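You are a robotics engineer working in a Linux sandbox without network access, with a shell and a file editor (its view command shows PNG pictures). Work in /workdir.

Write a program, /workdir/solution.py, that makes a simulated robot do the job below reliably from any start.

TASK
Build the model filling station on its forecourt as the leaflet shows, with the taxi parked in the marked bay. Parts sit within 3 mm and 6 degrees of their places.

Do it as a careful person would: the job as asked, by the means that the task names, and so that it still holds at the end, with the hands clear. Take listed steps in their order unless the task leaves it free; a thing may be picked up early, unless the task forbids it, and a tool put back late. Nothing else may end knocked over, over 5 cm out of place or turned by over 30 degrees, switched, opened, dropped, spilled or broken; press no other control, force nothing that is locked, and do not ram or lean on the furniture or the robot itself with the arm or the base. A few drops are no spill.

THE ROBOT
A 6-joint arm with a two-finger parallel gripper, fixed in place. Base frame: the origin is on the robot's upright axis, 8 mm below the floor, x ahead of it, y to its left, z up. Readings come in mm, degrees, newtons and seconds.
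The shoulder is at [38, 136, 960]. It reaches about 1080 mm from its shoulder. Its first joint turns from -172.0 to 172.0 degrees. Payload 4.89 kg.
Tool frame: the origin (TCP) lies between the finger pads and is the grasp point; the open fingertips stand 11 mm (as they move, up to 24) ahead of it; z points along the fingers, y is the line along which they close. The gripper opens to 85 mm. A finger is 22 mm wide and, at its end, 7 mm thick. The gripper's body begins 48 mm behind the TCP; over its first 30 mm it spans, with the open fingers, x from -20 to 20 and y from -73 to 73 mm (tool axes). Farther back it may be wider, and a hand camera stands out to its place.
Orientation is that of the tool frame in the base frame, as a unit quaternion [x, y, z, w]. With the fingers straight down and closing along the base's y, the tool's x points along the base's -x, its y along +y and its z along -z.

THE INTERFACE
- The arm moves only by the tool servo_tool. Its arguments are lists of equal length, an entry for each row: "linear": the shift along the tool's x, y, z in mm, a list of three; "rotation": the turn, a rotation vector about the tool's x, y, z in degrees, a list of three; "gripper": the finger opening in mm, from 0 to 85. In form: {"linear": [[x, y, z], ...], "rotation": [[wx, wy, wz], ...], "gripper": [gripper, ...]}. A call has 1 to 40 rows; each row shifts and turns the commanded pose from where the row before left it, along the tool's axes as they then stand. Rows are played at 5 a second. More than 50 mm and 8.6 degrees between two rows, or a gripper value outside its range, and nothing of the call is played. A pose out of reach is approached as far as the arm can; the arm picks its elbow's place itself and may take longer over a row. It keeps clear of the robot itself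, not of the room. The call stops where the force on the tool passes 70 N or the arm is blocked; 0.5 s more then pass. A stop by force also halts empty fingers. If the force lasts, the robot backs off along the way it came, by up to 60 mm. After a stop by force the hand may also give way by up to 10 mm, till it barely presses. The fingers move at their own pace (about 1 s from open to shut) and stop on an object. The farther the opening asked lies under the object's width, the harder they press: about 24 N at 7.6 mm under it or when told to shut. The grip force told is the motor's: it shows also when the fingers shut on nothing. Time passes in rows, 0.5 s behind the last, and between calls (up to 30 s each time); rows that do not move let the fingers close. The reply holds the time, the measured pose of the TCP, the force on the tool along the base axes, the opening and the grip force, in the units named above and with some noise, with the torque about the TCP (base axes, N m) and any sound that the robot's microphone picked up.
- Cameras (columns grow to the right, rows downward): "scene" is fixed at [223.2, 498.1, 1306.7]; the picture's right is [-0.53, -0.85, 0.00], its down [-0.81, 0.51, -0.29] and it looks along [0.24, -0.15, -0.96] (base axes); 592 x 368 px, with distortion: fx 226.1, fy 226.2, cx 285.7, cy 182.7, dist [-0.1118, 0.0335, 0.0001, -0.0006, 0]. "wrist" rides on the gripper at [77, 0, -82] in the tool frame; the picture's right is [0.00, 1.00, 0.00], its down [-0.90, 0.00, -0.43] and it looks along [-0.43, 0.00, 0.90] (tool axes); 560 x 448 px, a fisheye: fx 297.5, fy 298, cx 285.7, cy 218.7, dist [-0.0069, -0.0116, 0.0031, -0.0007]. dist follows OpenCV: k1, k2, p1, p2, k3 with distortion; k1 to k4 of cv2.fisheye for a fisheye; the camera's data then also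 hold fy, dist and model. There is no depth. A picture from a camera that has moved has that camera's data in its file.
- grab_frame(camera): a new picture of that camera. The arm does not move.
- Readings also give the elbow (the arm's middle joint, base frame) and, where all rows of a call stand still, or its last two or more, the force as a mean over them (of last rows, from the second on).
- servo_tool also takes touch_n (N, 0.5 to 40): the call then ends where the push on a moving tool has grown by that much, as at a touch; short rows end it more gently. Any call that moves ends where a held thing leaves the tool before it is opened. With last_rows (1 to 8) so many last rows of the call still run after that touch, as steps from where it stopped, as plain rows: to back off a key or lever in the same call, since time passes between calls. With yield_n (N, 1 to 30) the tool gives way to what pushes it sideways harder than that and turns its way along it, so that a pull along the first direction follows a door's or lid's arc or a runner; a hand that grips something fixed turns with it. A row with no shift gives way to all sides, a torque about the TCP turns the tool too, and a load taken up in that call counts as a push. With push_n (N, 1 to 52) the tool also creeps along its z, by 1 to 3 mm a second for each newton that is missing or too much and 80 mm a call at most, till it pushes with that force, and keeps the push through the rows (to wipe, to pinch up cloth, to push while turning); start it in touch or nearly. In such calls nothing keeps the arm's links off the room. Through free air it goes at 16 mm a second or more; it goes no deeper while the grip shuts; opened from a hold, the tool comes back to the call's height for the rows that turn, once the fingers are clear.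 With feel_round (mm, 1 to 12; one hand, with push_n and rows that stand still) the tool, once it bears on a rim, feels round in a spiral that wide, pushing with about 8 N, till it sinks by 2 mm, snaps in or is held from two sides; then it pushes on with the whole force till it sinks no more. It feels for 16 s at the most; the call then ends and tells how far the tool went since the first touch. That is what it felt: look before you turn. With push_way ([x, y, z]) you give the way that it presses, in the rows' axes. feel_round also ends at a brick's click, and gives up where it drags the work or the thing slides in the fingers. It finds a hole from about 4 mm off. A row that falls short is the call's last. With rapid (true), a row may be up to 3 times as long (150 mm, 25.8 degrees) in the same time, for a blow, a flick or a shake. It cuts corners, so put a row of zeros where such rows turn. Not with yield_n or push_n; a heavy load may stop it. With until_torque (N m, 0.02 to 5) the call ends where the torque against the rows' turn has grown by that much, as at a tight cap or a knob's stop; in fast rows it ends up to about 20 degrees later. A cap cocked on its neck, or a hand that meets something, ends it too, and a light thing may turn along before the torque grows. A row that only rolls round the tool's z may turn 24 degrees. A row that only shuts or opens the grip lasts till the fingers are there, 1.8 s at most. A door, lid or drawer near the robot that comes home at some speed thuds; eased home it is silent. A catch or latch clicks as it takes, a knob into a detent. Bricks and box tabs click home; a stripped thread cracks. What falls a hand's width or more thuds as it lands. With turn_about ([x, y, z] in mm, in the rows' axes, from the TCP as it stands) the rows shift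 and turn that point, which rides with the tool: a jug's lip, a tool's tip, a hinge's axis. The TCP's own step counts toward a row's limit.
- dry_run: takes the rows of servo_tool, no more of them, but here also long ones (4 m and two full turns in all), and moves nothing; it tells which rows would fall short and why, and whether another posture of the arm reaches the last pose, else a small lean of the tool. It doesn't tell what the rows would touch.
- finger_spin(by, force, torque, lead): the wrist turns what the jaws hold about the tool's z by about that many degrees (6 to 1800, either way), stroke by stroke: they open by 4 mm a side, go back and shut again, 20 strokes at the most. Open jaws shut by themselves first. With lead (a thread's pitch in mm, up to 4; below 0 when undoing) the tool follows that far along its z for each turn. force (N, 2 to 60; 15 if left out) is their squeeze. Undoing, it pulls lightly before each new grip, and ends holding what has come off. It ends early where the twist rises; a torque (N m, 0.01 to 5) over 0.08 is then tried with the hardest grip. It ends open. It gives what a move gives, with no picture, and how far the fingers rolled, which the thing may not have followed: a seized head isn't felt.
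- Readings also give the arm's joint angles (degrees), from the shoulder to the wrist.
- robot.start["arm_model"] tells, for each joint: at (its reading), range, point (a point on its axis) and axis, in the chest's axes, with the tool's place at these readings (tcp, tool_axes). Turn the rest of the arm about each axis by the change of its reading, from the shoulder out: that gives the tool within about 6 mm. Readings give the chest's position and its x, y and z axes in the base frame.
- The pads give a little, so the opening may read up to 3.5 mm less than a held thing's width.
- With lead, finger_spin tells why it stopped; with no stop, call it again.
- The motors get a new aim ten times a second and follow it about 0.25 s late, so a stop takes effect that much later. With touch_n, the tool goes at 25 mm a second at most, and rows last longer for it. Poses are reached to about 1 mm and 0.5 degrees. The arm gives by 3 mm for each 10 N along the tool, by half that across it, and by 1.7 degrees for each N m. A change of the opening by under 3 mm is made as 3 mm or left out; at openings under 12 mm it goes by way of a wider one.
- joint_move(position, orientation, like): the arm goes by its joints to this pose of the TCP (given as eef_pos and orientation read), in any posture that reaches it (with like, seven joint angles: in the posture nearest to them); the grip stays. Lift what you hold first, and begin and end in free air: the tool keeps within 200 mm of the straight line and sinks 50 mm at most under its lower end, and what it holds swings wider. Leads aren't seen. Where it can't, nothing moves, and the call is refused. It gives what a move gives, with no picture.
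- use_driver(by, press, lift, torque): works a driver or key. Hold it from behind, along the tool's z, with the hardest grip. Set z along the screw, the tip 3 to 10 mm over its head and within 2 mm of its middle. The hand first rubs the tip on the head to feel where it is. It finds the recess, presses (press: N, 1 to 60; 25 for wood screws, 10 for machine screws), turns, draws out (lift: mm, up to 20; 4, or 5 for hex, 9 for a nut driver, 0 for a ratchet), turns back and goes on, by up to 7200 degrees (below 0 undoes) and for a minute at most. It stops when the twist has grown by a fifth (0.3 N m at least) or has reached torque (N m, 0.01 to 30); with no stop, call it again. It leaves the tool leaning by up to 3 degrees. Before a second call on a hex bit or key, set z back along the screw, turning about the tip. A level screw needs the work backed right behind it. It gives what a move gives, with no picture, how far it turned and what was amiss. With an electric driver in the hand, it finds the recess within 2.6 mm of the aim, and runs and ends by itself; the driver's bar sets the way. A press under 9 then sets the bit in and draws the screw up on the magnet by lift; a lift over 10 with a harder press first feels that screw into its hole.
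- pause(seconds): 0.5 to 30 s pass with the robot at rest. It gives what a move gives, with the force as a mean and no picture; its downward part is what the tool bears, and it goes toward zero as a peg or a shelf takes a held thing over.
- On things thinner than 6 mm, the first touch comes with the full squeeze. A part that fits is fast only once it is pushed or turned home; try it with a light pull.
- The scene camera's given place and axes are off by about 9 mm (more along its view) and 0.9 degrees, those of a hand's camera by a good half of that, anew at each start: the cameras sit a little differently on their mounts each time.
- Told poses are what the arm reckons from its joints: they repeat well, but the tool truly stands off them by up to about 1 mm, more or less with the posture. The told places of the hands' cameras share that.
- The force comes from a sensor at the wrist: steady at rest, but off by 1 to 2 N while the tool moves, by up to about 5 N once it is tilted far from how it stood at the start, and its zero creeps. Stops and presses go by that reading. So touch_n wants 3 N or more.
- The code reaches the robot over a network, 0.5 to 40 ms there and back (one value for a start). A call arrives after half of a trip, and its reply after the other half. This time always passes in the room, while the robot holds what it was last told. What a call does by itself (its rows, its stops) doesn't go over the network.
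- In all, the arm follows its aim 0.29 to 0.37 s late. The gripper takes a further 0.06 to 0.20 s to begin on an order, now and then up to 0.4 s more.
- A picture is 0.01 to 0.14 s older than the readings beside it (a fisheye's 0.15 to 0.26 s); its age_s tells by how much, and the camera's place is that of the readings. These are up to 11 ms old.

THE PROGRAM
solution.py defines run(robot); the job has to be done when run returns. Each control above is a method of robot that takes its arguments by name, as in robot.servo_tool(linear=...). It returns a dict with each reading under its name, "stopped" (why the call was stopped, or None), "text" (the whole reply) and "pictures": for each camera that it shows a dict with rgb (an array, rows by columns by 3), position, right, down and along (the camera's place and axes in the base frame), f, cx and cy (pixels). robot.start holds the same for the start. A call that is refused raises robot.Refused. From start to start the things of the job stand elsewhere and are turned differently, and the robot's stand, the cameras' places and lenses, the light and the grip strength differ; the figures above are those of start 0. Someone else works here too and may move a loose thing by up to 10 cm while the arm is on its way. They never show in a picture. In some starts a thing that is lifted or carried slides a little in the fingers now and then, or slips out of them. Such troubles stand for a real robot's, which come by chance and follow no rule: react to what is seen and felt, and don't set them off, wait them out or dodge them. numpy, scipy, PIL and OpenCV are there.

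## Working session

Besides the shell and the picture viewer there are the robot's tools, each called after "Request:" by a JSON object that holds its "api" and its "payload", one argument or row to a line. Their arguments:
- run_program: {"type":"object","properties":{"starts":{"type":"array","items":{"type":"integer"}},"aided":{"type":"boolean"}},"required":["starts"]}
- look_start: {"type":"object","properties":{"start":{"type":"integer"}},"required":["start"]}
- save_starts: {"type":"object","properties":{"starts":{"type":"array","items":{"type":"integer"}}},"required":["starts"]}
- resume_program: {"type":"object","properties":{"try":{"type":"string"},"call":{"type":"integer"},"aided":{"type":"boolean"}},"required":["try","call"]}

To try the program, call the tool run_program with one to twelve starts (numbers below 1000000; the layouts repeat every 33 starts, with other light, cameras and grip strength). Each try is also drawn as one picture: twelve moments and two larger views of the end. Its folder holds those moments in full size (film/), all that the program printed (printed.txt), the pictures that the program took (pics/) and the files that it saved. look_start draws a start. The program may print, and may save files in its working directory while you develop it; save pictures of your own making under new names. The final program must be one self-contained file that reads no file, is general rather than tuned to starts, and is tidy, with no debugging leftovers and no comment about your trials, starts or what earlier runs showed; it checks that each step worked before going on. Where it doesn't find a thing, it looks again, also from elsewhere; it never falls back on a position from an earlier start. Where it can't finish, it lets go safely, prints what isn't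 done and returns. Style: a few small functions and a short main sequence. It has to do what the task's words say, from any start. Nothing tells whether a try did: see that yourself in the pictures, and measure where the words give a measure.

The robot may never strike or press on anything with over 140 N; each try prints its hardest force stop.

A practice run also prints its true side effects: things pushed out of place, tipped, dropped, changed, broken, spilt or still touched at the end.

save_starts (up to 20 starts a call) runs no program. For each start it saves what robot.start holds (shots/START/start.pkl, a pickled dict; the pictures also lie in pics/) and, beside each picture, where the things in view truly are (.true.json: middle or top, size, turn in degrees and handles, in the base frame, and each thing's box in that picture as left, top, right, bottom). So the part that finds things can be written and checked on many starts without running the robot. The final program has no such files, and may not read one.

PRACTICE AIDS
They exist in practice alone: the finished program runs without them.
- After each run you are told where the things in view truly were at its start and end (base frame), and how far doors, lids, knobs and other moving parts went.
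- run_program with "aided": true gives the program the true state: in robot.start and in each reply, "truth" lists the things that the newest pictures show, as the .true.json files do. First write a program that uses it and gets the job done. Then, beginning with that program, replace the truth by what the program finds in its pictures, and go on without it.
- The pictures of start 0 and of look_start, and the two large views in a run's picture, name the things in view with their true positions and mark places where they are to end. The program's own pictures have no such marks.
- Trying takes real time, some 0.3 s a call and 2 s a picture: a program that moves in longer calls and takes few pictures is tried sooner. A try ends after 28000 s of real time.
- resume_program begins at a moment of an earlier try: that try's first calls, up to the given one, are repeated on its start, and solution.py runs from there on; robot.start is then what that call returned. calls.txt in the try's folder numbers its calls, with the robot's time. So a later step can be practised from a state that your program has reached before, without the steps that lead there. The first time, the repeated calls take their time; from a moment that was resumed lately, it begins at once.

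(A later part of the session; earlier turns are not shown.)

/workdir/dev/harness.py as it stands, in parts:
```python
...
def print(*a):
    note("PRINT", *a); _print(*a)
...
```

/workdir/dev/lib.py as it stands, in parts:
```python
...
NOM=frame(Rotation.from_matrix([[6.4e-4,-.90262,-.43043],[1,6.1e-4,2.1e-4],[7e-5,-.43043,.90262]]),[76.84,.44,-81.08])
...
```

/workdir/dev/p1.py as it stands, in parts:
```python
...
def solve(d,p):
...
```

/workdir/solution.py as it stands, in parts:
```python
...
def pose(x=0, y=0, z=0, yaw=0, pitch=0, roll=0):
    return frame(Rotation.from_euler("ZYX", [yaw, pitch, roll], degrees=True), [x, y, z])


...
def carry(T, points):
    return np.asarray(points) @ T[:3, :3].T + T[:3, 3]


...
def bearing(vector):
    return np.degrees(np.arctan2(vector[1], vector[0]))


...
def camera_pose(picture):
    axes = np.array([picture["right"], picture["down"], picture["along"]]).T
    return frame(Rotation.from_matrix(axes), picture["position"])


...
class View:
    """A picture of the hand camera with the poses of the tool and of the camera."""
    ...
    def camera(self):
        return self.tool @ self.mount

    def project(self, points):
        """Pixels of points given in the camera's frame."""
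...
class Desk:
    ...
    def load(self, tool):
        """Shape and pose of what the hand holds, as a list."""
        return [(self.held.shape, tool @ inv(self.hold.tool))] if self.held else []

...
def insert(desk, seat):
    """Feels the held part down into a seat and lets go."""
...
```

View /workdir/runs/025_start25/film.png

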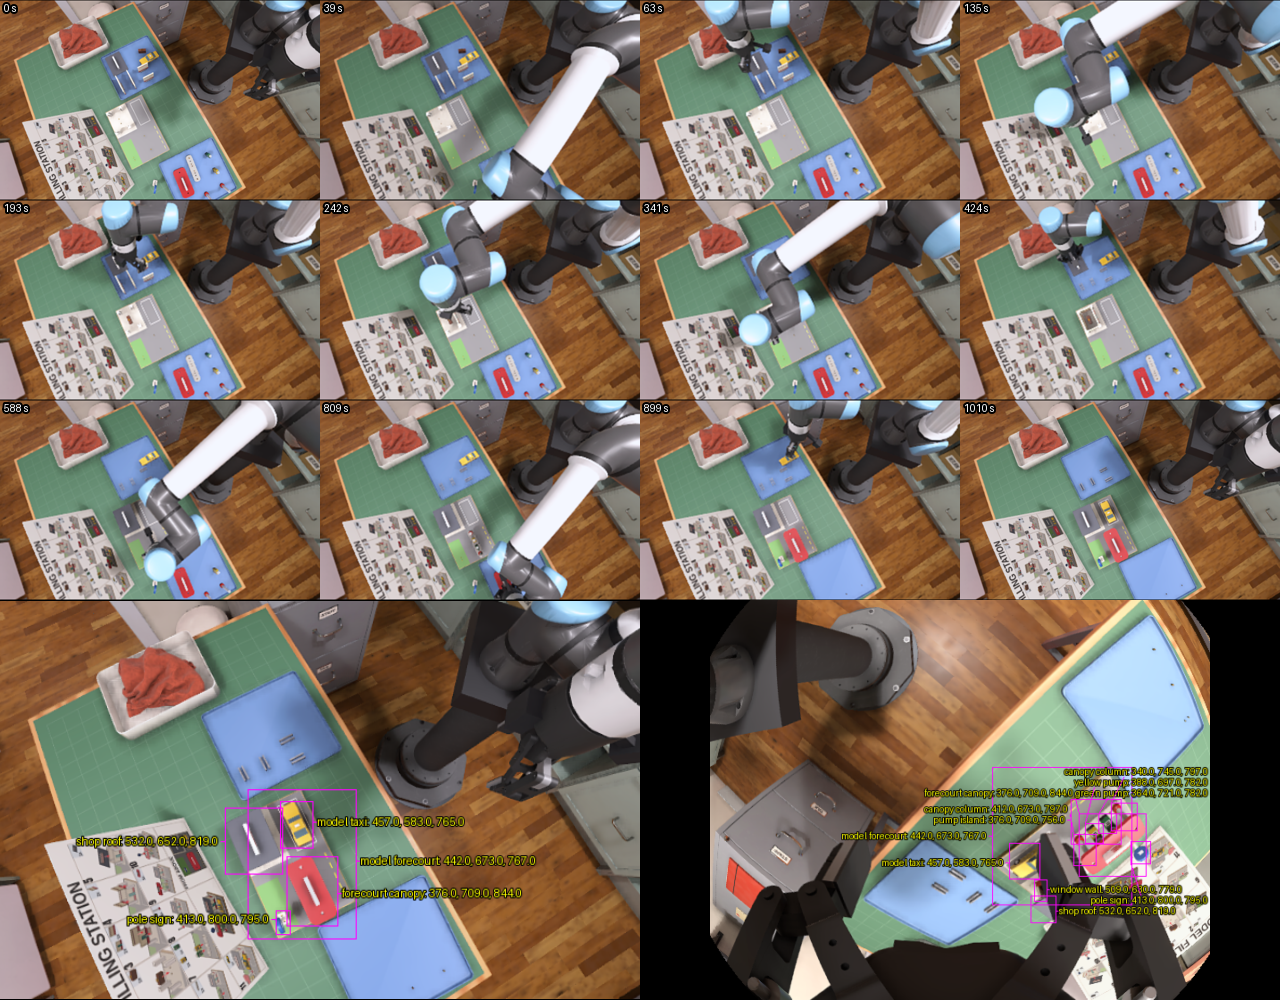

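Request:
{"api": "run_program", "payload": {
  "starts": [26,27,28,29,30,31,32]
}}

```text
start 26: the program ran to its end; ended at 1045 s after 587 calls; force stops 0; side effects: none; picture: runs/026_start26/film.png
truly, at the start (base frame, mm): model forecourt middle [711.0, 565.0, 785.0], turned -50.0 degrees; shop counter middle [680.0, 192.0, 769.0], turned -64.0 degrees; long wall middle [830.0, 342.0, 785.0], turned -51.0 degrees; window wall middle [784.0, 304.0, 785.0], turned -51.0 degrees; short wall middle [703.0, 276.0, 785.0], turned -51.0 degrees; short wall middle [741.0, 230.0, 785.0], turned -51.0 degrees; shop roof middle [888.0, 224.0, 769.0], turned -51.0 degrees; pump island middle [402.0, 666.0, 762.0], turned -58.0 degrees; green pump middle [344.0, 593.0, 779.0], turned -42.0 degrees; yellow pump middle [297.0, 658.0, 779.0], turned -62.0 degrees; canopy column middle [319.0, 773.0, 794.0], turned -54.0 degrees; canopy column middle [250.0, 723.0, 794.0], turned -54.0 degrees; forecourt canopy middle [563.0, 777.0, 763.0], turned 154.0 degrees; pole sign middle [507.0, 883.0, 797.0], turned -30.0 degrees; model taxi middle [743.0, 96.0, 771.0], turned 139.0 degrees; blue parts tray middle [789.0, 218.0, 757.0], turned -51.0 degrees
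truly, at the end (base frame, mm): model forecourt middle [685.0, 543.0, 785.0], turned -50.0 degrees; shop counter middle [775.0, 516.0, 781.0], turned -50.0 degrees; long wall middle [796.0, 533.0, 797.0], turned -50.0 degrees; window wall middle [748.0, 494.0, 797.0], turned -50.0 degrees; short wall middle [741.0, 551.0, 797.0], turned -50.0 degrees; short wall middle [802.0, 477.0, 797.0], turned -50.0 degrees; shop roof middle [772.0, 513.0, 837.0], turned -51.0 degrees; pump island middle [622.0, 585.0, 774.0], turned -50.0 degrees; green pump middle [611.0, 598.0, 800.0], turned -50.0 degrees; yellow pump middle [633.0, 571.0, 800.0], turned -50.0 degrees; canopy column middle [655.0, 546.0, 815.0], turned -56.0 degrees; canopy column middle [589.0, 624.0, 815.0], turned -51.0 degrees; forecourt canopy middle [622.0, 585.0, 862.0], turned 130.0 degrees; pole sign middle [667.0, 671.0, 813.0], turned -50.0 degrees; model taxi middle [692.0, 451.0, 783.0], turned -51.0 degrees; blue parts tray middle [789.0, 220.0, 757.0], turned -50.0 degrees
taxi: the fingers met something
The filling station is built and the taxi is parked.

start 27: the program ran to its end; ended at 1105 s after 607 calls; force stops 0; side effects: none; picture: runs/026_start27/film.png
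truly, at the start (base frame, mm): model forecourt middle [423.0, 686.0, 778.0], turned -39.0 degrees; shop counter middle [595.0, 310.0, 762.0], turned -34.0 degrees; long wall middle [572.0, 488.0, 778.0], turned -42.0 degrees; window wall middle [532.0, 443.0, 778.0], turned -42.0 degrees; short wall middle [457.0, 403.0, 778.0], turned -42.0 degrees; short wall middle [502.0, 363.0, 778.0], turned -42.0 degrees; shop roof middle [648.0, 381.0, 762.0], turned -42.0 degrees; pump island middle [132.0, 748.0, 755.0], turned -45.0 degrees; green pump middle [92.0, 664.0, 772.0], turned -29.0 degrees; yellow pump middle [31.0, 716.0, 772.0], turned -49.0 degrees; canopy column middle [26.0, 832.0, 787.0], turned -41.0 degrees; canopy column middle [-29.0, 768.0, 787.0], turned -41.0 degrees; forecourt canopy middle [183.0, 813.0, 760.0], turned -38.0 degrees; pole sign middle [60.0, 907.0, 794.0], turned 153.0 degrees; model taxi middle [525.0, 260.0, 764.0], turned -48.0 degrees; blue parts tray middle [94.0, 774.0, 750.0], turned -41.0 degrees
truly, at the end (base frame, mm): model forecourt middle [422.0, 687.0, 778.0], turned -39.0 degrees; shop counter middle [516.0, 679.0, 774.0], turned -38.0 degrees; window wall middle [494.0, 651.0, 790.0], turned -39.0 degrees; short wall middle [551.0, 645.0, 790.0], turned -39.0 degrees; shop roof middle [514.0, 676.0, 830.0], turned -39.0 degrees; pump island middle [352.0, 715.0, 767.0], turned -39.0 degrees; canopy column middle [392.0, 682.0, 808.0], turned -40.0 degrees; canopy column middle [312.0, 747.0, 808.0], turned -39.0 degrees; forecourt canopy middle [352.0, 714.0, 855.0], turned -38.0 degrees; pole sign middle [379.0, 808.0, 806.0], turned 141.0 degrees; model taxi middle [447.0, 598.0, 776.0], turned -38.0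 degrees; blue parts tray middle [95.0, 775.0, 750.0], turned -40.0 degrees
The filling station is built and the taxi is parked.

start 28: the program ran to its end; ended at 985 s after 555 calls; force stops 0; side effects: none; picture: runs/026_start28/film.png
truly, at the start (base frame, mm): model forecourt middle [598.0, 599.0, 781.0], turned -49.0 degrees; shop counter middle [721.0, 200.0, 766.0], turned -38.0 degrees; long wall middle [713.0, 379.0, 781.0], turned -46.0 degrees; window wall middle [669.0, 337.0, 781.0], turned -46.0 degrees; short wall middle [591.0, 303.0, 781.0], turned -46.0 degrees; short wall middle [633.0, 260.0, 781.0], turned -46.0 degrees; shop roof middle [780.0, 266.0, 765.0], turned -46.0 degrees; pump island middle [312.0, 718.0, 758.0], turned -56.0 degrees; green pump middle [256.0, 643.0, 775.0], turned -40.0 degrees; yellow pump middle [207.0, 707.0, 775.0], turned -60.0 degrees; canopy column middle [226.0, 822.0, 790.0], turned -52.0 degrees; canopy column middle [158.0, 770.0, 790.0], turned -52.0 degrees; forecourt canopy middle [357.0, 797.0, 763.0], turned -33.0 degrees; pole sign middle [489.0, 840.0, 793.0], turned 164.0 degrees; model taxi middle [666.0, 129.0, 768.0], turned -80.0 degrees; blue parts tray middle [281.0, 751.0, 753.0], turned -52.0 degrees
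truly, at the end (base frame, mm): model forecourt middle [586.0, 589.0, 781.0], turned -49.0 degrees; shop counter middle [676.0, 564.0, 778.0], turned -49.0 degrees; window wall middle [649.0, 542.0, 793.0], turned -49.0 degrees; short wall middle [704.0, 525.0, 793.0], turned -49.0 degrees; shop roof middle [673.0, 562.0, 833.0], turned -49.0 degrees; pump island middle [522.0, 629.0, 770.0], turned -49.0 degrees; green pump middle [511.0, 642.0, 796.0], turned -49.0 degrees; yellow pump middle [534.0, 616.0, 796.0], turned -49.0 degrees; canopy column middle [555.0, 590.0, 811.0], turned -63.0 degrees; canopy column middle [489.0, 667.0, 811.0], turned -50.0 degrees; forecourt canopy middle [523.0, 629.0, 858.0], turned -49.0 degrees; pole sign middle [565.0, 716.0, 809.0], turned 131.0 degrees; model taxi middle [593.0, 497.0, 780.0], turned -49.0 degrees; blue parts tray middle [281.0, 751.0, 753.0], turned -52.0 degrees
The filling station is built and the taxi is parked.

start 29: the program ran to its end; ended at 1031 s after 581 calls; force stops 0; side effects: none; picture: runs/026_start29/film.png
truly, at the start (base frame, mm): model forecourt middle [648.0, 632.0, 773.0], turned -48.0 degrees; shop counter middle [650.0, 163.0, 753.0], turned 139.0 degrees; long wall middle [776.0, 424.0, 773.0], turned -48.0 degrees; window wall middle [732.0, 384.0, 773.0], turned -48.0 degrees; short wall middle [653.0, 352.0, 773.0], turned -48.0 degrees; short wall middle [693.0, 307.0, 773.0], turned -48.0 degrees; shop roof middle [841.0, 309.0, 757.0], turned -48.0 degrees; pump island middle [358.0, 726.0, 750.0], turned -52.0 degrees; green pump middle [309.0, 647.0, 767.0], turned -36.0 degrees; yellow pump middle [255.0, 706.0, 767.0], turned -56.0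 degrees; canopy column middle [263.0, 822.0, 782.0], turned -48.0 degrees; canopy column middle [201.0, 765.0, 782.0], turned -48.0 degrees; forecourt canopy middle [417.0, 784.0, 755.0], turned -45.0 degrees; pole sign middle [525.0, 889.0, 785.0], turned 33.0 degrees; model taxi middle [705.0, 202.0, 759.0], turned -54.0 degrees; blue parts tray middle [324.0, 756.0, 745.0], turned -48.0 degrees
truly, at the end (base frame, mm): model forecourt middle [623.0, 608.0, 773.0], turned -48.0 degrees; shop counter middle [713.0, 584.0, 769.0], turned 132.0 degrees; window wall middle [687.0, 561.0, 785.0], turned -48.0 degrees; short wall middle [743.0, 546.0, 785.0], turned -48.0 degrees; shop roof middle [710.0, 582.0, 825.0], turned -48.0 degrees; pump island middle [559.0, 647.0, 762.0], turned -48.0 degrees; green pump middle [547.0, 660.0, 788.0], turned -48.0 degrees; yellow pump middle [570.0, 634.0, 788.0], turned -48.0 degrees; canopy column middle [525.0, 685.0, 803.0], turned -44.0 degrees; canopy column middle [592.0, 609.0, 803.0], turned -59.0 degrees; forecourt canopy middle [559.0, 647.0, 850.0], turned -48.0 degrees; pole sign middle [600.0, 735.0, 801.0], turned 132.0 degrees; model taxi middle [633.0, 516.0, 771.0], turned -48.0 degrees; blue parts tray middle [324.0, 756.0, 745.0], turned -48.0 degrees
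shop counter: the fingers met something
pump island: it seems to have been moved
The filling station is built and the taxi is parked.

start 30: the program ran to its end; ended at 1005 s after 567 calls; force stops 0; side effects: none; picture: runs/026_start30/film.png
truly, at the start (base frame, mm): model forecourt middle [526.0, 650.0, 772.0], turned -46.0 degrees; shop counter middle [571.0, 158.0, 744.0], turned 131.0 degrees; long wall middle [673.0, 450.0, 772.0], turned -45.0 degrees; window wall middle [630.0, 408.0, 772.0], turned -45.0 degrees; short wall middle [552.0, 373.0, 772.0], turned -45.0 degrees; short wall middle [594.0, 330.0, 772.0], turned -45.0 degrees; shop roof middle [741.0, 337.0, 756.0], turned -45.0 degrees; pump island middle [244.0, 736.0, 749.0], turned -49.0 degrees; green pump middle [197.0, 655.0, 766.0], turned -33.0 degrees; yellow pump middle [141.0, 712.0, 766.0], turned -53.0 degrees; canopy column middle [146.0, 829.0, 781.0], turned -45.0 degrees; canopy column middle [85.0, 769.0, 781.0], turned -45.0 degrees; forecourt canopy middle [301.0, 796.0, 754.0], turned -42.0 degrees; pole sign middle [426.0, 887.0, 784.0], turned 112.0 degrees; model taxi middle [669.0, 250.0, 758.0], turned -142.0 degrees; blue parts tray middle [209.0, 765.0, 744.0], turned -45.0 degrees
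truly, at the end (base frame, mm): model forecourt middle [515.0, 640.0, 772.0], turned -46.0 degrees; shop counter middle [607.0, 620.0, 768.0], turned 134.0 degrees; window wall middle [581.0, 595.0, 784.0], turned -46.0 degrees; short wall middle [637.0, 582.0, 784.0], turned -46.0 degrees; shop roof middle [605.0, 617.0, 824.0], turned -46.0 degrees; pump island middle [449.0, 677.0, 761.0], turned -46.0 degrees; green pump middle [437.0, 688.0, 787.0], turned -46.0 degrees; yellow pump middle [461.0, 664.0, 787.0], turned -46.0 degrees; canopy column middle [414.0, 713.0, 802.0], turned -58.0 degrees; canopy column middle [485.0, 639.0, 802.0], turned -54.0 degrees; forecourt canopy middle [449.0, 676.0, 849.0], turned -46.0 degrees; pole sign middle [488.0, 766.0, 800.0], turned 135.0 degrees; model taxi middle [527.0, 549.0, 770.0], turned -46.0 degrees; blue parts tray middle [209.0, 765.0, 744.0], turned -46.0 degrees
The filling station is built and the taxi is parked.

start 31: the program ran to its end; ended at 957 s after 532 calls; force stops 0; side effects: none; picture: runs/026_start31/film.png
truly, at the start (base frame, mm): model forecourt middle [551.0, 582.0, 772.0], turned -51.0 degrees; shop counter middle [684.0, 174.0, 756.0], turned 171.0 degrees; long wall middle [686.0, 385.0, 772.0], turned -47.0 degrees; window wall middle [642.0, 344.0, 772.0], turned -47.0 degrees; short wall middle [563.0, 312.0, 772.0], turned -47.0 degrees; short wall middle [603.0, 268.0, 772.0], turned -47.0 degrees; shop roof middle [751.0, 270.0, 756.0], turned -47.0 degrees; pump island middle [266.0, 685.0, 749.0], turned -51.0 degrees; green pump middle [217.0, 606.0, 766.0], turned -35.0 degrees; yellow pump middle [163.0, 664.0, 766.0], turned -55.0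 degrees; canopy column middle [171.0, 781.0, 781.0], turned -47.0 degrees; canopy column middle [109.0, 723.0, 781.0], turned -47.0 degrees; forecourt canopy middle [325.0, 743.0, 754.0], turned -44.0 degrees; pole sign middle [408.0, 821.0, 784.0], turned 76.0 degrees; model taxi middle [616.0, 163.0, 758.0], turned -53.0 degrees; blue parts tray middle [232.0, 715.0, 744.0], turned -47.0 degrees
truly, at the end (base frame, mm): model forecourt middle [551.0, 582.0, 772.0], turned -51.0 degrees; shop counter middle [641.0, 554.0, 768.0], turned 129.0 degrees; window wall middle [614.0, 532.0, 784.0], turned -51.0 degrees; short wall middle [608.0, 589.0, 784.0], turned -51.0 degrees; short wall middle [668.0, 514.0, 784.0], turned -51.0 degrees; shop roof middle [638.0, 552.0, 824.0], turned -51.0 degrees; pump island middle [489.0, 625.0, 761.0], turned -51.0 degrees; green pump middle [478.0, 638.0, 787.0], turned -51.0 degrees; yellow pump middle [500.0, 612.0, 787.0], turned -51.0 degrees; canopy column middle [457.0, 664.0, 802.0], turned -55.0 degrees; canopy column middle [521.0, 585.0, 802.0], turned -54.0 degrees; forecourt canopy middle [489.0, 624.0, 849.0], turned -51.0 degrees; pole sign middle [536.0, 710.0, 800.0], turned 129.0 degrees; model taxi middle [557.0, 490.0, 770.0], turned -51.0 degrees; blue parts tray middle [232.0, 715.0, 744.0], turned -47.0 degrees
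The filling station is built and the taxi is parked.

start 32: the program ran to its end; ended at 967 s after 528 calls; force stops 0; side effects: none; picture: runs/026_start32/film.png
truly, at the start (base frame, mm): model forecourt middle [564.0, 610.0, 773.0], turned -47.0 degrees; shop counter middle [712.0, 205.0, 757.0], turned 20.0 degrees; long wall middle [705.0, 399.0, 773.0], turned -45.0 degrees; window wall middle [662.0, 357.0, 773.0], turned -45.0 degrees; short wall middle [584.0, 322.0, 773.0], turned -45.0 degrees; short wall middle [627.0, 280.0, 773.0], turned -45.0 degrees; shop roof middle [774.0, 287.0, 757.0], turned -45.0 degrees; pump island middle [287.0, 705.0, 750.0], turned -50.0 degrees; green pump middle [239.0, 625.0, 767.0], turned -34.0 degrees; yellow pump middle [184.0, 683.0, 767.0], turned -54.0 degrees; canopy column middle [190.0, 799.0, 782.0], turned -46.0 degrees; canopy column middle [129.0, 740.0, 782.0], turned -46.0 degrees; forecourt canopy middle [345.0, 764.0, 755.0], turned -43.0 degrees; pole sign middle [412.0, 871.0, 785.0], turned 176.0 degrees; model taxi middle [643.0, 175.0, 759.0], turned -51.0 degrees; blue parts tray middle [252.0, 734.0, 745.0], turned -46.0 degrees
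truly, at the end (base frame, mm): model forecourt middle [564.0, 610.0, 773.0], turned -47.0 degrees; shop counter middle [655.0, 588.0, 769.0], turned -48.0 degrees; window wall middle [629.0, 564.0, 785.0], turned -47.0 degrees; short wall middle [619.0, 620.0, 785.0], turned -47.0 degrees; short wall middle [685.0, 550.0, 785.0], turned -47.0 degrees; shop roof middle [653.0, 584.0, 825.0], turned -47.0 degrees; pump island middle [499.0, 648.0, 762.0], turned -47.0 degrees; green pump middle [488.0, 661.0, 788.0], turned -47.0 degrees; yellow pump middle [510.0, 635.0, 788.0], turned -47.0 degrees; canopy column middle [534.0, 611.0, 803.0], turned -48.0 degrees; canopy column middle [465.0, 685.0, 803.0], turned -58.0 degrees; forecourt canopy middle [499.0, 647.0, 850.0], turned -47.0 degrees; pole sign middle [540.0, 737.0, 801.0], turned 132.0 degrees; model taxi middle [574.0, 519.0, 771.0], turned -47.0 degrees; blue parts tray middle [252.0, 734.0, 745.0], turned -46.0 degrees
The filling station is built and the taxi is parked.
```

```bash
cd /workdir && cat > dev/check026.py <<'EOF'
import numpy as np
R = {
26: dict(f=(685,543,785,-50), counter=[(775,516,781,-50)], long=[(796,533,797,-50)], window=[(748,494,797,-50)], short=[(741,551,797,-50),(802,477,797,-50)], roof=[(772,513,837,-51)], island=[(622,585,774,-50)], green=[(611,598,800,-50)], yellow=[(633,571,800,-50)], column=[(655,546,815,-56),(589,624,815,-51)], canopy=[(622,585,862,130)], sign=[(667,671,813,-50)], taxi=[(692,451,783,-51)]),
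27: dict(f=(422,687,778,-39), counter=[(516,679,774,-38)], window=[(494,651,790,-39)], short=[(551,645,790,-39)], roof=[(514,676,830,-39)], island=[(352,715,767,-39)], column=[(392,682,808,-40),(312,747,808,-39)], canopy=[(352,714,855,-38)], sign=[(379,808,806,141)], taxi=[(447,598,776,-38)]),
28: dict(f=(586,589,781,-49), counter=[(676,564,778,-49)], window=[(649,542,793,-49)], short=[(704,525,793,-49)], roof=[(673,562,833,-49)], island=[(522,629,770,-49)], green=[(511,642,796,-49)], yellow=[(534,616,796,-49)], column=[(555,590,811,-63),(489,667,811,-50)], canopy=[(523,629,858,-49)], sign=[(565,716,809,131)], taxi=[(593,497,780,-49)]),
29: dict(f=(623,608,773,-48), counter=[(713,584,769,132)], window=[(687,561,785,-48)], short=[(743,546,785,-48)], roof=[(710,582,825,-48)], island=[(559,647,762,-48)], green=[(547,660,788,-48)], yellow=[(570,634,788,-48)], column=[(525,685,803,-44),(592,609,803,-59)], canopy=[(559,647,850,-48)], sign=[(600,735,801,132)], taxi=[(633,516,771,-48)]),
30: dict(f=(515,640,772,-46), counter=[(607,620,768,134)], window=[(581,595,784,-46)], short=[(637,582,784,-46)], roof=[(605,617,824,-46)], island=[(449,677,761,-46)], green=[(437,688,787,-46)], yellow=[(461,664,787,-46)], column=[(414,713,802,-58),(485,639,802,-54)], canopy=[(449,676,849,-46)], sign=[(488,766,800,135)], taxi=[(527,549,770,-46)]),
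31: dict(f=(551,582,772,-51), counter=[(641,554,768,129)], window=[(614,532,784,-51)], short=[(608,589,784,-51),(668,514,784,-51)], roof=[(638,552,824,-51)], island=[(489,625,761,-51)], green=[(478,638,787,-51)], yellow=[(500,612,787,-51)], column=[(457,664,802,-55),(521,585,802,-54)], canopy=[(489,624,849,-51)], sign=[(536,710,800,129)], taxi=[(557,490,770,-51)]),
32: dict(f=(564,610,773,-47), counter=[(655,588,769,-48)], window=[(629,564,785,-47)], short=[(619,620,785,-47),(685,550,785,-47)], roof=[(653,584,825,-47)], island=[(499,648,762,-47)], green=[(488,661,788,-47)], yellow=[(510,635,788,-47)], column=[(534,611,803,-48),(465,685,803,-58)], canopy=[(499,647,850,-47)], sign=[(540,737,801,132)], taxi=[(574,519,771,-47)]),
}
S = dict(counter=[(78,52,-3.5)], window=[(78,17,12)], long=[(78,79,12)], short=[(30,48,12),(126,48,12)], roof=[(78,48,52)], island=[(-72,-22,-11)], green=[(-89,-22,15.5)], yellow=[(-55,-22,15.5)], column=[(-123,-22,30),(-21,-22,30)], canopy=[(-72,-22,77)], sign=[(-110,68,28)], taxi=[(75,-54,-1.5)])
for s, r in R.items():
    f = r['f']; a = np.radians(f[3]); M = np.array([[np.cos(a), np.sin(a), 0], [-np.sin(a), np.cos(a), 0], [0,0,1]])
    out = []
    for k, seats in S.items():
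        for p in r.get(k, []):
            q = M @ (np.array(p[:3]) - f[:3])
            out.append((min(np.linalg.norm(q - t) for t in seats), abs((p[3]-f[3]+90) % 180 - 90), k))
    miss = [k for k in S if len(r.get(k, [])) < len(S[k])]
    print(s, 'worst mm %.1f (%s)' % (max(out)[0], max(out)[2]), 'worst deg', max(o[1] for o in out if o[2] != 'column'), 'columns deg', [o[1] for o in out if o[2]=='column'], 'not listed:', miss)
EOF
python3 dev/check026.py; ls runs/026_start27/film | head -30; ls runs/026_start27/pics | wc -l; tail -5 runs/026_start27/calls.txt; cat dev/end.py
```

```text
26 worst mm 1.1 (column) worst deg 1 columns deg [6, 1] not listed: []
27 worst mm 1.4 (roof) worst deg 1 columns deg [1, 0] not listed: ['long', 'short', 'green', 'yellow']
28 worst mm 1.5 (taxi) worst deg 0 columns deg [14, 1] not listed: ['long', 'short']
29 worst mm 1.3 (counter) worst deg 0 columns deg [4, 11] not listed: ['long', 'short']
30 worst mm 1.4 (taxi) worst deg 1 columns deg [12, 8] not listed: ['long', 'short']
31 worst mm 1.4 (sign) worst deg 0 columns deg [4, 3] not listed: ['long']
32 worst mm 1.9 (taxi) worst deg 1 columns deg [1, 11] not listed: ['long']
00_0s.png
01_38s.png
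02_63s.png
03_135s.png
04_192s.png
05_270s.png
06_339s.png
07_469s.png
08_648s.png
09_848s.png
10_942s.png
11_1105s.png
258
603 1096.0 s grab_frame
604 1099.1 s servo_tool
605 1100.5 s pause
606 1100.5 s grab_frame
607 1104.9 s servo_tool
"""worst true seat errors at the last sighting of each part"""
from lib import *
H={'shop counter':-3.5,'long wall':12,'window wall':12,'short wall':12,'shop roof':52,'pump island':-11,'green pump':15.5,'yellow pump':15.5,'canopy column':30,'forecourt canopy':77,'pole sign':28,'model taxi':-1.5}
for f in sorted(glob.glob(f'../runs/{sys.argv[1]}/log.pkl')):
    st,LOG=pickle.load(open(f,'rb')); last={}; F0=None
    for n,kw,r in LOG:
        T=r.get('truth') or []; F=[t for t in T if t['name']=='model forecourt']
        if not F: continue
        F=F[0]; F0=F0 or F; Fl=F; C=pose(*F['centre'],F['yaw'])
        for t in T:
            if t['name'] in H:
                p=carry(inv(C),t['centre']); seats_=[(norm(p[:2]-s[:2,3]),nm) for nm,sh,s,*_ in LEAFLET if sh is SH[t['name']]]
                d,nm=min(seats_); per=SH[t['name']].period
                last[nm]=(round(d,1),round(p[2]-H[t['name']],1),0 if per<90 else (t['yaw']-F['yaw']+per/2)%per-per/2,t['tilt'])
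    bad={k:tuple(map(float,v)) for k,v in last.items() if v[0]>2.2 or abs(v[1])>1.5 or abs(v[2])>2 or v[3]>2}
    N=open(f.replace('log.pkl','notes.txt')).read()
    print(f.split('/')[2],len(last),'court moved',round(norm(np.subtract(Fl['centre'],F0['centre']))),'max',max(v[0] for v in last.values()),bad,'review',re.findall(r'inspect [a-z ]+ \[([\d.]+)\]',N)[-6:])
```

```bash
cd /workdir && for d in runs/025_start* runs/026_start*; do echo "== $d: $(wc -l < $d/calls.txt) calls; sounds: $(grep -ci thud $d/calls.txt)"; cat $d/printed.txt; done; head -12 runs/026_start27/calls.txt | cut -c1-260
```

```text
== runs/025_start16: 541 calls; sounds: 0
The filling station is built and the taxi is parked.
== runs/025_start17: 640 calls; sounds: 0
right column: the arm was stopped on its way (stopped in row 17: the held thing left the tool; the commanded pose is now the measured one)
The filling station is built and the taxi is parked.
== runs/025_start18: 766 calls; sounds: 0
The filling station is built and the taxi is parked.
== runs/025_start19: 560 calls; sounds: 0
roof: it seems to have been moved
The filling station is built and the taxi is parked.
== runs/025_start20: 576 calls; sounds: 0
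The filling station is built and the taxi is parked.
== runs/025_start21: 657 calls; sounds: 0
shop counter: the arm was stopped on its way (stopped in row 17: the held thing left the tool; the commanded pose is now the measured one)
right short wall: it has slipped
The filling station is built and the taxi is parked.
== runs/025_start22: 577 calls; sounds: 0
The filling station is built and the taxi is parked.
== runs/025_start23: 563 calls; sounds: 0
The filling station is built and the taxi is parked.
== runs/025_start24: 594 calls; sounds: 0
pump island: it has slipped
The filling station is built and the taxi is parked.
== runs/025_start25: 566 calls; sounds: 0
The filling station is built and the taxi is parked.
== runs/026_start26: 587 calls; sounds: 0
taxi: the fingers met something
The filling station is built and the taxi is parked.
== runs/026_start27: 607 calls; sounds: 0
The filling station is built and the taxi is parked.
== runs/026_start28: 555 calls; sounds: 0
The filling station is built and the taxi is parked.
== runs/026_start29: 581 calls; sounds: 0
shop counter: the fingers met something
pump island: it seems to have been moved
The filling station is built and the taxi is parked.
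== runs/026_start30: 567 calls; sounds: 0
The filling station is built and the taxi is parked.
== runs/026_start31: 532 calls; sounds: 0
The filling station is built and the taxi is parked.
== runs/026_start32: 528 calls; sounds: 0
The filling station is built and the taxi is parked.
1 3.5 s servo_tool
2 4.8 s pause
3 4.8 s grab_frame
4 7.1 s servo_tool
5 8.4 s pause
6 8.5 s grab_frame
7 11.5 s servo_tool
8 12.9 s pause
9 12.9 s grab_frame
10 16.0 s servo_tool
11 17.3 s pause
12 17.3 s grab_frame
```

```bash
cd /workdir && ls runs/026_start27/pics | head -6 && ls runs/026_start27/pics | tail -4 && cat runs/026_start27/pics/$(ls runs/026_start27/pics | grep json | tail -1) && sed -n 1,30p dev/lib.py
```

```text
000_scene.json
000_scene.png
000_wrist.json
000_wrist.png
003_wrist.json
003_wrist.png
656_wrist.json
656_wrist.png
659_wrist.json
659_wrist.png
{"position": [407.4, 718.5, 968.9], "right": [-0.9483, -0.3173, -0.0016], "down": [-0.2759, 0.8218, 0.4985], "along": [-0.1568, 0.4732, -0.8669], "f": 297.5, "cx": 285.7, "cy": 218.7, "fy": 298.0, "dist": [-0.0069, -0.0116, 0.0031, -0.0007], "model": "fisheye", "age_s": 0.196}import glob,pickle,json,time,sys
for f in sorted(glob.glob('/workdir/src/[a-e]*.py')): exec(compile(open(f).read(),f,'exec'))
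from cam import grid
np.set_printoptions(suppress=True,precision=2,linewidth=170)
NOM=frame(Rotation.from_matrix([[6.4e-4,-.90262,-.43043],[1,6.1e-4,2.1e-4],[7e-5,-.43043,.90262]]),[76.84,.44,-81.08])
def views_of(run):
    S=pickle.load(open(f'/workdir/runs/{run}/shots.pkl','rb'))
    return [View(s,camera_pose(s)@inv(NOM),s['opening'],NOM,np.ones(3)) for s in S]
SH={'model forecourt':FORECOURT,'shop counter':COUNTER,'long wall':LONG_WALL,'window wall':WINDOW_WALL,'short wall':SHORT_WALL,'shop roof':ROOF,'pump island':ISLAND,'green pump':GREEN_PUMP,'yellow pump':YELLOW_PUMP,'canopy column':COLUMN,'forecourt canopy':CANOPY,'pole sign':SIGN,'model taxi':TAXI}
def truth(s):
    T=json.load(open(f'/workdir/shots/{s}/pics/000_scene.true.json'))['things']
    return [(t['name'],pose(*t['centre'][:2],t['foot_top_z'][0],t['yaw']+90*(t['name']=='short wall'))) for t in T if t['name'] in SH]
def draw(v,shape,place,k=4,pad=15,screens=(),size=None,found=True):
    T=inv(v.camera)@place; e=find_edges(v,shape,T,2,[(s,inv(v.camera)@P) for s,P in screens])
    c=v.project(carry(T,shape.corners)); lo=np.clip(c.min(0)-pad,0,[550,440]).astype(int); hi=np.clip(c.max(0)+pad,lo+5,[560,448]).astype(int)
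    if size: k=size/max(hi-lo)
    im=cv2.resize(v.picture['rgb'][lo[1]:hi[1],lo[0]:hi[0],::-1],None,fx=k,fy=k,interpolation=cv2.INTER_CUBIC)
    for p,q,w in zip(v.project(carry(T,e.points)),e.pixels,e.weights):
        ok=w>0 and norm(p-q)<1.2
        cv2.circle(im,tuple(np.round(((p-lo+.5)*k-.5)*8).astype(int).tolist()),8,(255,0,255) if ok else (0,0,255) if w>0 else (255,255,0),-1,cv2.LINE_AA,3)
    return np.ascontiguousarray(im[::-1,::-1])
def load_run(run):
    start,L=pickle.load(open(f'/workdir/runs/{run}/log.pkl','rb'))
    fs=sorted(glob.glob(f'/workdir/runs/{run}/pics/*_wrist.png'),key=lambda f:int(f.split('/')[-1].split('_')[0]))[1:]
    for f,(n,kw,r) in zip(fs,[l for l in L if l[0]=='grab_frame']): r['pictures']['wrist']['file']=f
    return start,L
def pic_of(r):
    p=r['pictures']['wrist']; return dict(p,rgb=np.ascontiguousarray(cv2.imread(p['file'])[:,:,::-1]))
def show_calls(run,calls,n=4,k=.8):
    _,L=load_run(run); ims=[]
```

```bash
cd /workdir/dev && cat > hidden.py <<'EOF'
"""contact sheets of the shop (last look before the roof) and of the pumps (final review) in unaided tries"""
import glob, json, sys, cv2, numpy as np
sys.path.insert(0, '/workdir')
import solution as S
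from lib import NOM
from numpy.linalg import inv, norm
runs = ['025_start%d' % s for s in range(16, 26)] + ['026_start%d' % s for s in range(26, 33)]
shop, pumps = [], []
def view(f):
    p = json.load(open(f[:-4] + '.json')); p['rgb'] = np.ascontiguousarray(cv2.imread(f)[:, :, ::-1])
    return S.View(p, S.camera_pose(p) @ inv(NOM), 85, NOM, np.ones(3))
def crop(v, point, half, label):
    c = v.project(S.carry(inv(v.camera), point))
    im = cv2.getRectSubPix(np.ascontiguousarray(v.picture['rgb'][:, :, ::-1]), (2*half, 2*half), tuple(map(float, c)))
    im = np.ascontiguousarray(cv2.resize(im, (300, 300), interpolation=cv2.INTER_CUBIC)[::-1, ::-1])
    cv2.putText(im, label, (4, 18), 0, .6, (255, 0, 255), 2); return im
for run in runs:
    fs = sorted(glob.glob(f'/workdir/runs/{run}/pics/*_wrist.png'), key=lambda f: int(f.split('/')[-1].split('_')[0]))[1:]
    V = [view(f) for f in fs]
    # the forecourt's pose from the two last pairs of looks (canopy, sign)
    def meet(a, b):
        A = sum(np.eye(3) - np.outer(v.camera[:3, 2], v.camera[:3, 2]) for v in (a, b))
        return np.linalg.solve(A, sum((np.eye(3) - np.outer(v.camera[:3, 2], v.camera[:3, 2])) @ v.camera[:3, 3] for v in (a, b)))
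    sign, roof = meet(*V[-2:]), meet(*V[-14:-12])
    green, yellow = meet(*V[-12:-10]), meet(*V[-10:-8])
    # last pair of looks at a wall in its seat
    yaw = S.bearing(roof - sign) - S.bearing([188, -20])
    best = None
    for i in range(len(V) - 15):
        if abs(V[i].camera[:3, 2] @ V[i+1].camera[:3, 2]) > .97: continue
        m = meet(V[i], V[i+1]); q = S.carry(inv(S.pose(*roof, yaw)), m)
        if abs(q[0] - 48) < 20 and -90 < q[1] < 20 and abs(q[2] + 40) < 8: best = i, S.carry(S.pose(*m, yaw), [-48, 0, 10])
    i, c = best
    shop.append(crop(V[i], c, 135, run[-2:])); pumps.append(crop(V[-9], (green + yellow) / 2 + [0, 0, 20], 135, run[-2:]))
    print(run, len(V), i)
def sheet(ims, n=6):
    ims = ims + [np.zeros_like(ims[0])] * (-len(ims) % n)
    return np.vstack([np.hstack(ims[k:k+n]) for k in range(0, len(ims), n)])
cv2.imwrite('sheet_shop.png', sheet(shop)); cv2.imwrite('sheet_pumps.png', sheet(pumps))
EOF
python3 hidden.py; rm -rf /workdir/__pycache__
```

```text
Traceback (most recent call last):
  File "/workdir/dev/hidden.py", line 33, in <module>
    i, c = best
    ^^^^
TypeError: cannot unpack non-iterable NoneType object
```

```bash
cd /workdir/dev && cat > /tmp/t.py <<'EOF'
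import glob, json, sys, numpy as np
np.set_printoptions(suppress=True, precision=0)
fs = sorted(glob.glob('/workdir/runs/026_start27/pics/*_wrist.json'), key=lambda f: int(f.split('/')[-1].split('_')[0]))[1:]
P = [json.load(open(f)) for f in fs]
a = np.radians(-39); M = np.array([[np.cos(a), np.sin(a), 0], [-np.sin(a), np.cos(a), 0], [0,0,1]])
for i in range(len(P)-1):
    d = [np.array(p['along']) for p in P[i:i+2]]; o = [np.array(p['position']) for p in P[i:i+2]]
    A = [np.eye(3) - np.outer(x, x) for x in d]
    if d[0] @ d[1] > .98: continue
    m = np.linalg.solve(A[0] + A[1], A[0] @ o[0] + A[1] @ o[1])
    if np.linalg.norm(A[0] @ (m - o[0])) < 3: print(i, fs[i][-14:-5], M @ (m - [422, 687, 778]))
EOF
python3 /tmp/t.py
```

```text
1 007_wrist [ -3. -28. -21.]
2 011_wrist [ -4. -28. -22.]
3 014_wrist [ -4. -28. -22.]
4 018_wrist [ -4. -28. -21.]
15 059_wrist [ 372. -183.  -17.]
20 089_wrist [78. 52. -6.]
22 096_wrist [ 238. -121.   -1.]
23 099_wrist [ 235. -118.   -8.]
27 126_wrist [79. 17. 11.]
29 133_wrist [241. -60.   0.]
30 137_wrist [238. -58.  -8.]
34 164_wrist [79. 79. 10.]
36 171_wrist [ 265. -202.   -3.]
41 269_wrist [30. 48. 12.]
43 275_wrist [ 204. -200.   -1.]
48 307_wrist [126.  47.  13.]
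50 314_wrist [368. -96. -18.]
55 343_wrist [78. 49. 51.]
57 350_wrist [-263. -136.  -22.]
62 379_wrist [-71. -23. -10.]
64 385_wrist [-242. -226.   -6.]
69 414_wrist [-88. -22.  14.]
71 420_wrist [-321. -224.   -5.]
76 445_wrist [-54. -22.  15.]
77 448_wrist [-448.  251. -807.]
78 451_wrist [-401. -222.    9.]
79 454_wrist [-401. -222.    7.]
83 477_wrist [-122.  -22.   29.]
85 484_wrist [-399. -137.    9.]
86 487_wrist [-399. -137.    7.]
90 514_wrist [-21. -22.  28.]
92 520_wrist [-265.  -52.  -19.]
97 549_wrist [-71. -21.  76.]
99 555_wrist [-420.  -57.   17.]
100 558_wrist [-418.  -57.   25.]
103 573_wrist [-111.   64.   37.]
104 580_wrist [-110.   68.   27.]
106 586_wrist [ 348. -268.  -14.]
111 613_wrist [ 74. -54.  -2.]
113 619_wrist [77. 48. 50.]
115 626_wrist [-88. -23.  14.]
116 629_wrist [-61. -53.  39.]
117 632_wrist [-56. -22.  13.]
119 638_wrist [-123.  -24.   28.]
121 644_wrist [-20. -23.  30.]
122 647_wrist [-54.  20.  -8.]
123 650_wrist [-72. -23.  76.]
125 656_wrist [-111.   66.   26.]
```

```bash
cd /workdir/dev && python3 - <<'EOF'
s = open('hidden.py').read()
s = s.replace("> .97: continue", "> .99: continue").replace("abs(q[0] - 48) < 20 and -90 < q[1] < 20 and abs(q[2] + 40) < 8", "abs(q[0] - 48) < 28 and -110 < q[1] < 20 and abs(q[2] + 39) < 12")
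s = s.replace("    i, c = best\n", "    if best is None: print(run, 'none', sign, roof, green, yellow, yaw); continue\n    i, c = best\n")
open('hidden.py', 'w').write(s)
EOF
python3 hidden.py; rm -rf /workdir/__pycache__
```

```text
025_start16 none [556.45 794.77 804.73] [687.56 657.98 829.35] [513.97 711.51 793.5 ] [540.25 689.7  793.1 ] -40.140405707812214
025_start17 148 50
025_start18 190 49
025_start19 134 50
025_start20 132 49
025_start21 146 67
025_start22 129 49
025_start23 128 49
025_start24 136 50
025_start25 129 49
026_start26 132 49
026_start27 127 48
026_start28 129 50
026_start29 138 53
026_start30 132 53
026_start31 128 49
026_start32 127 48
```

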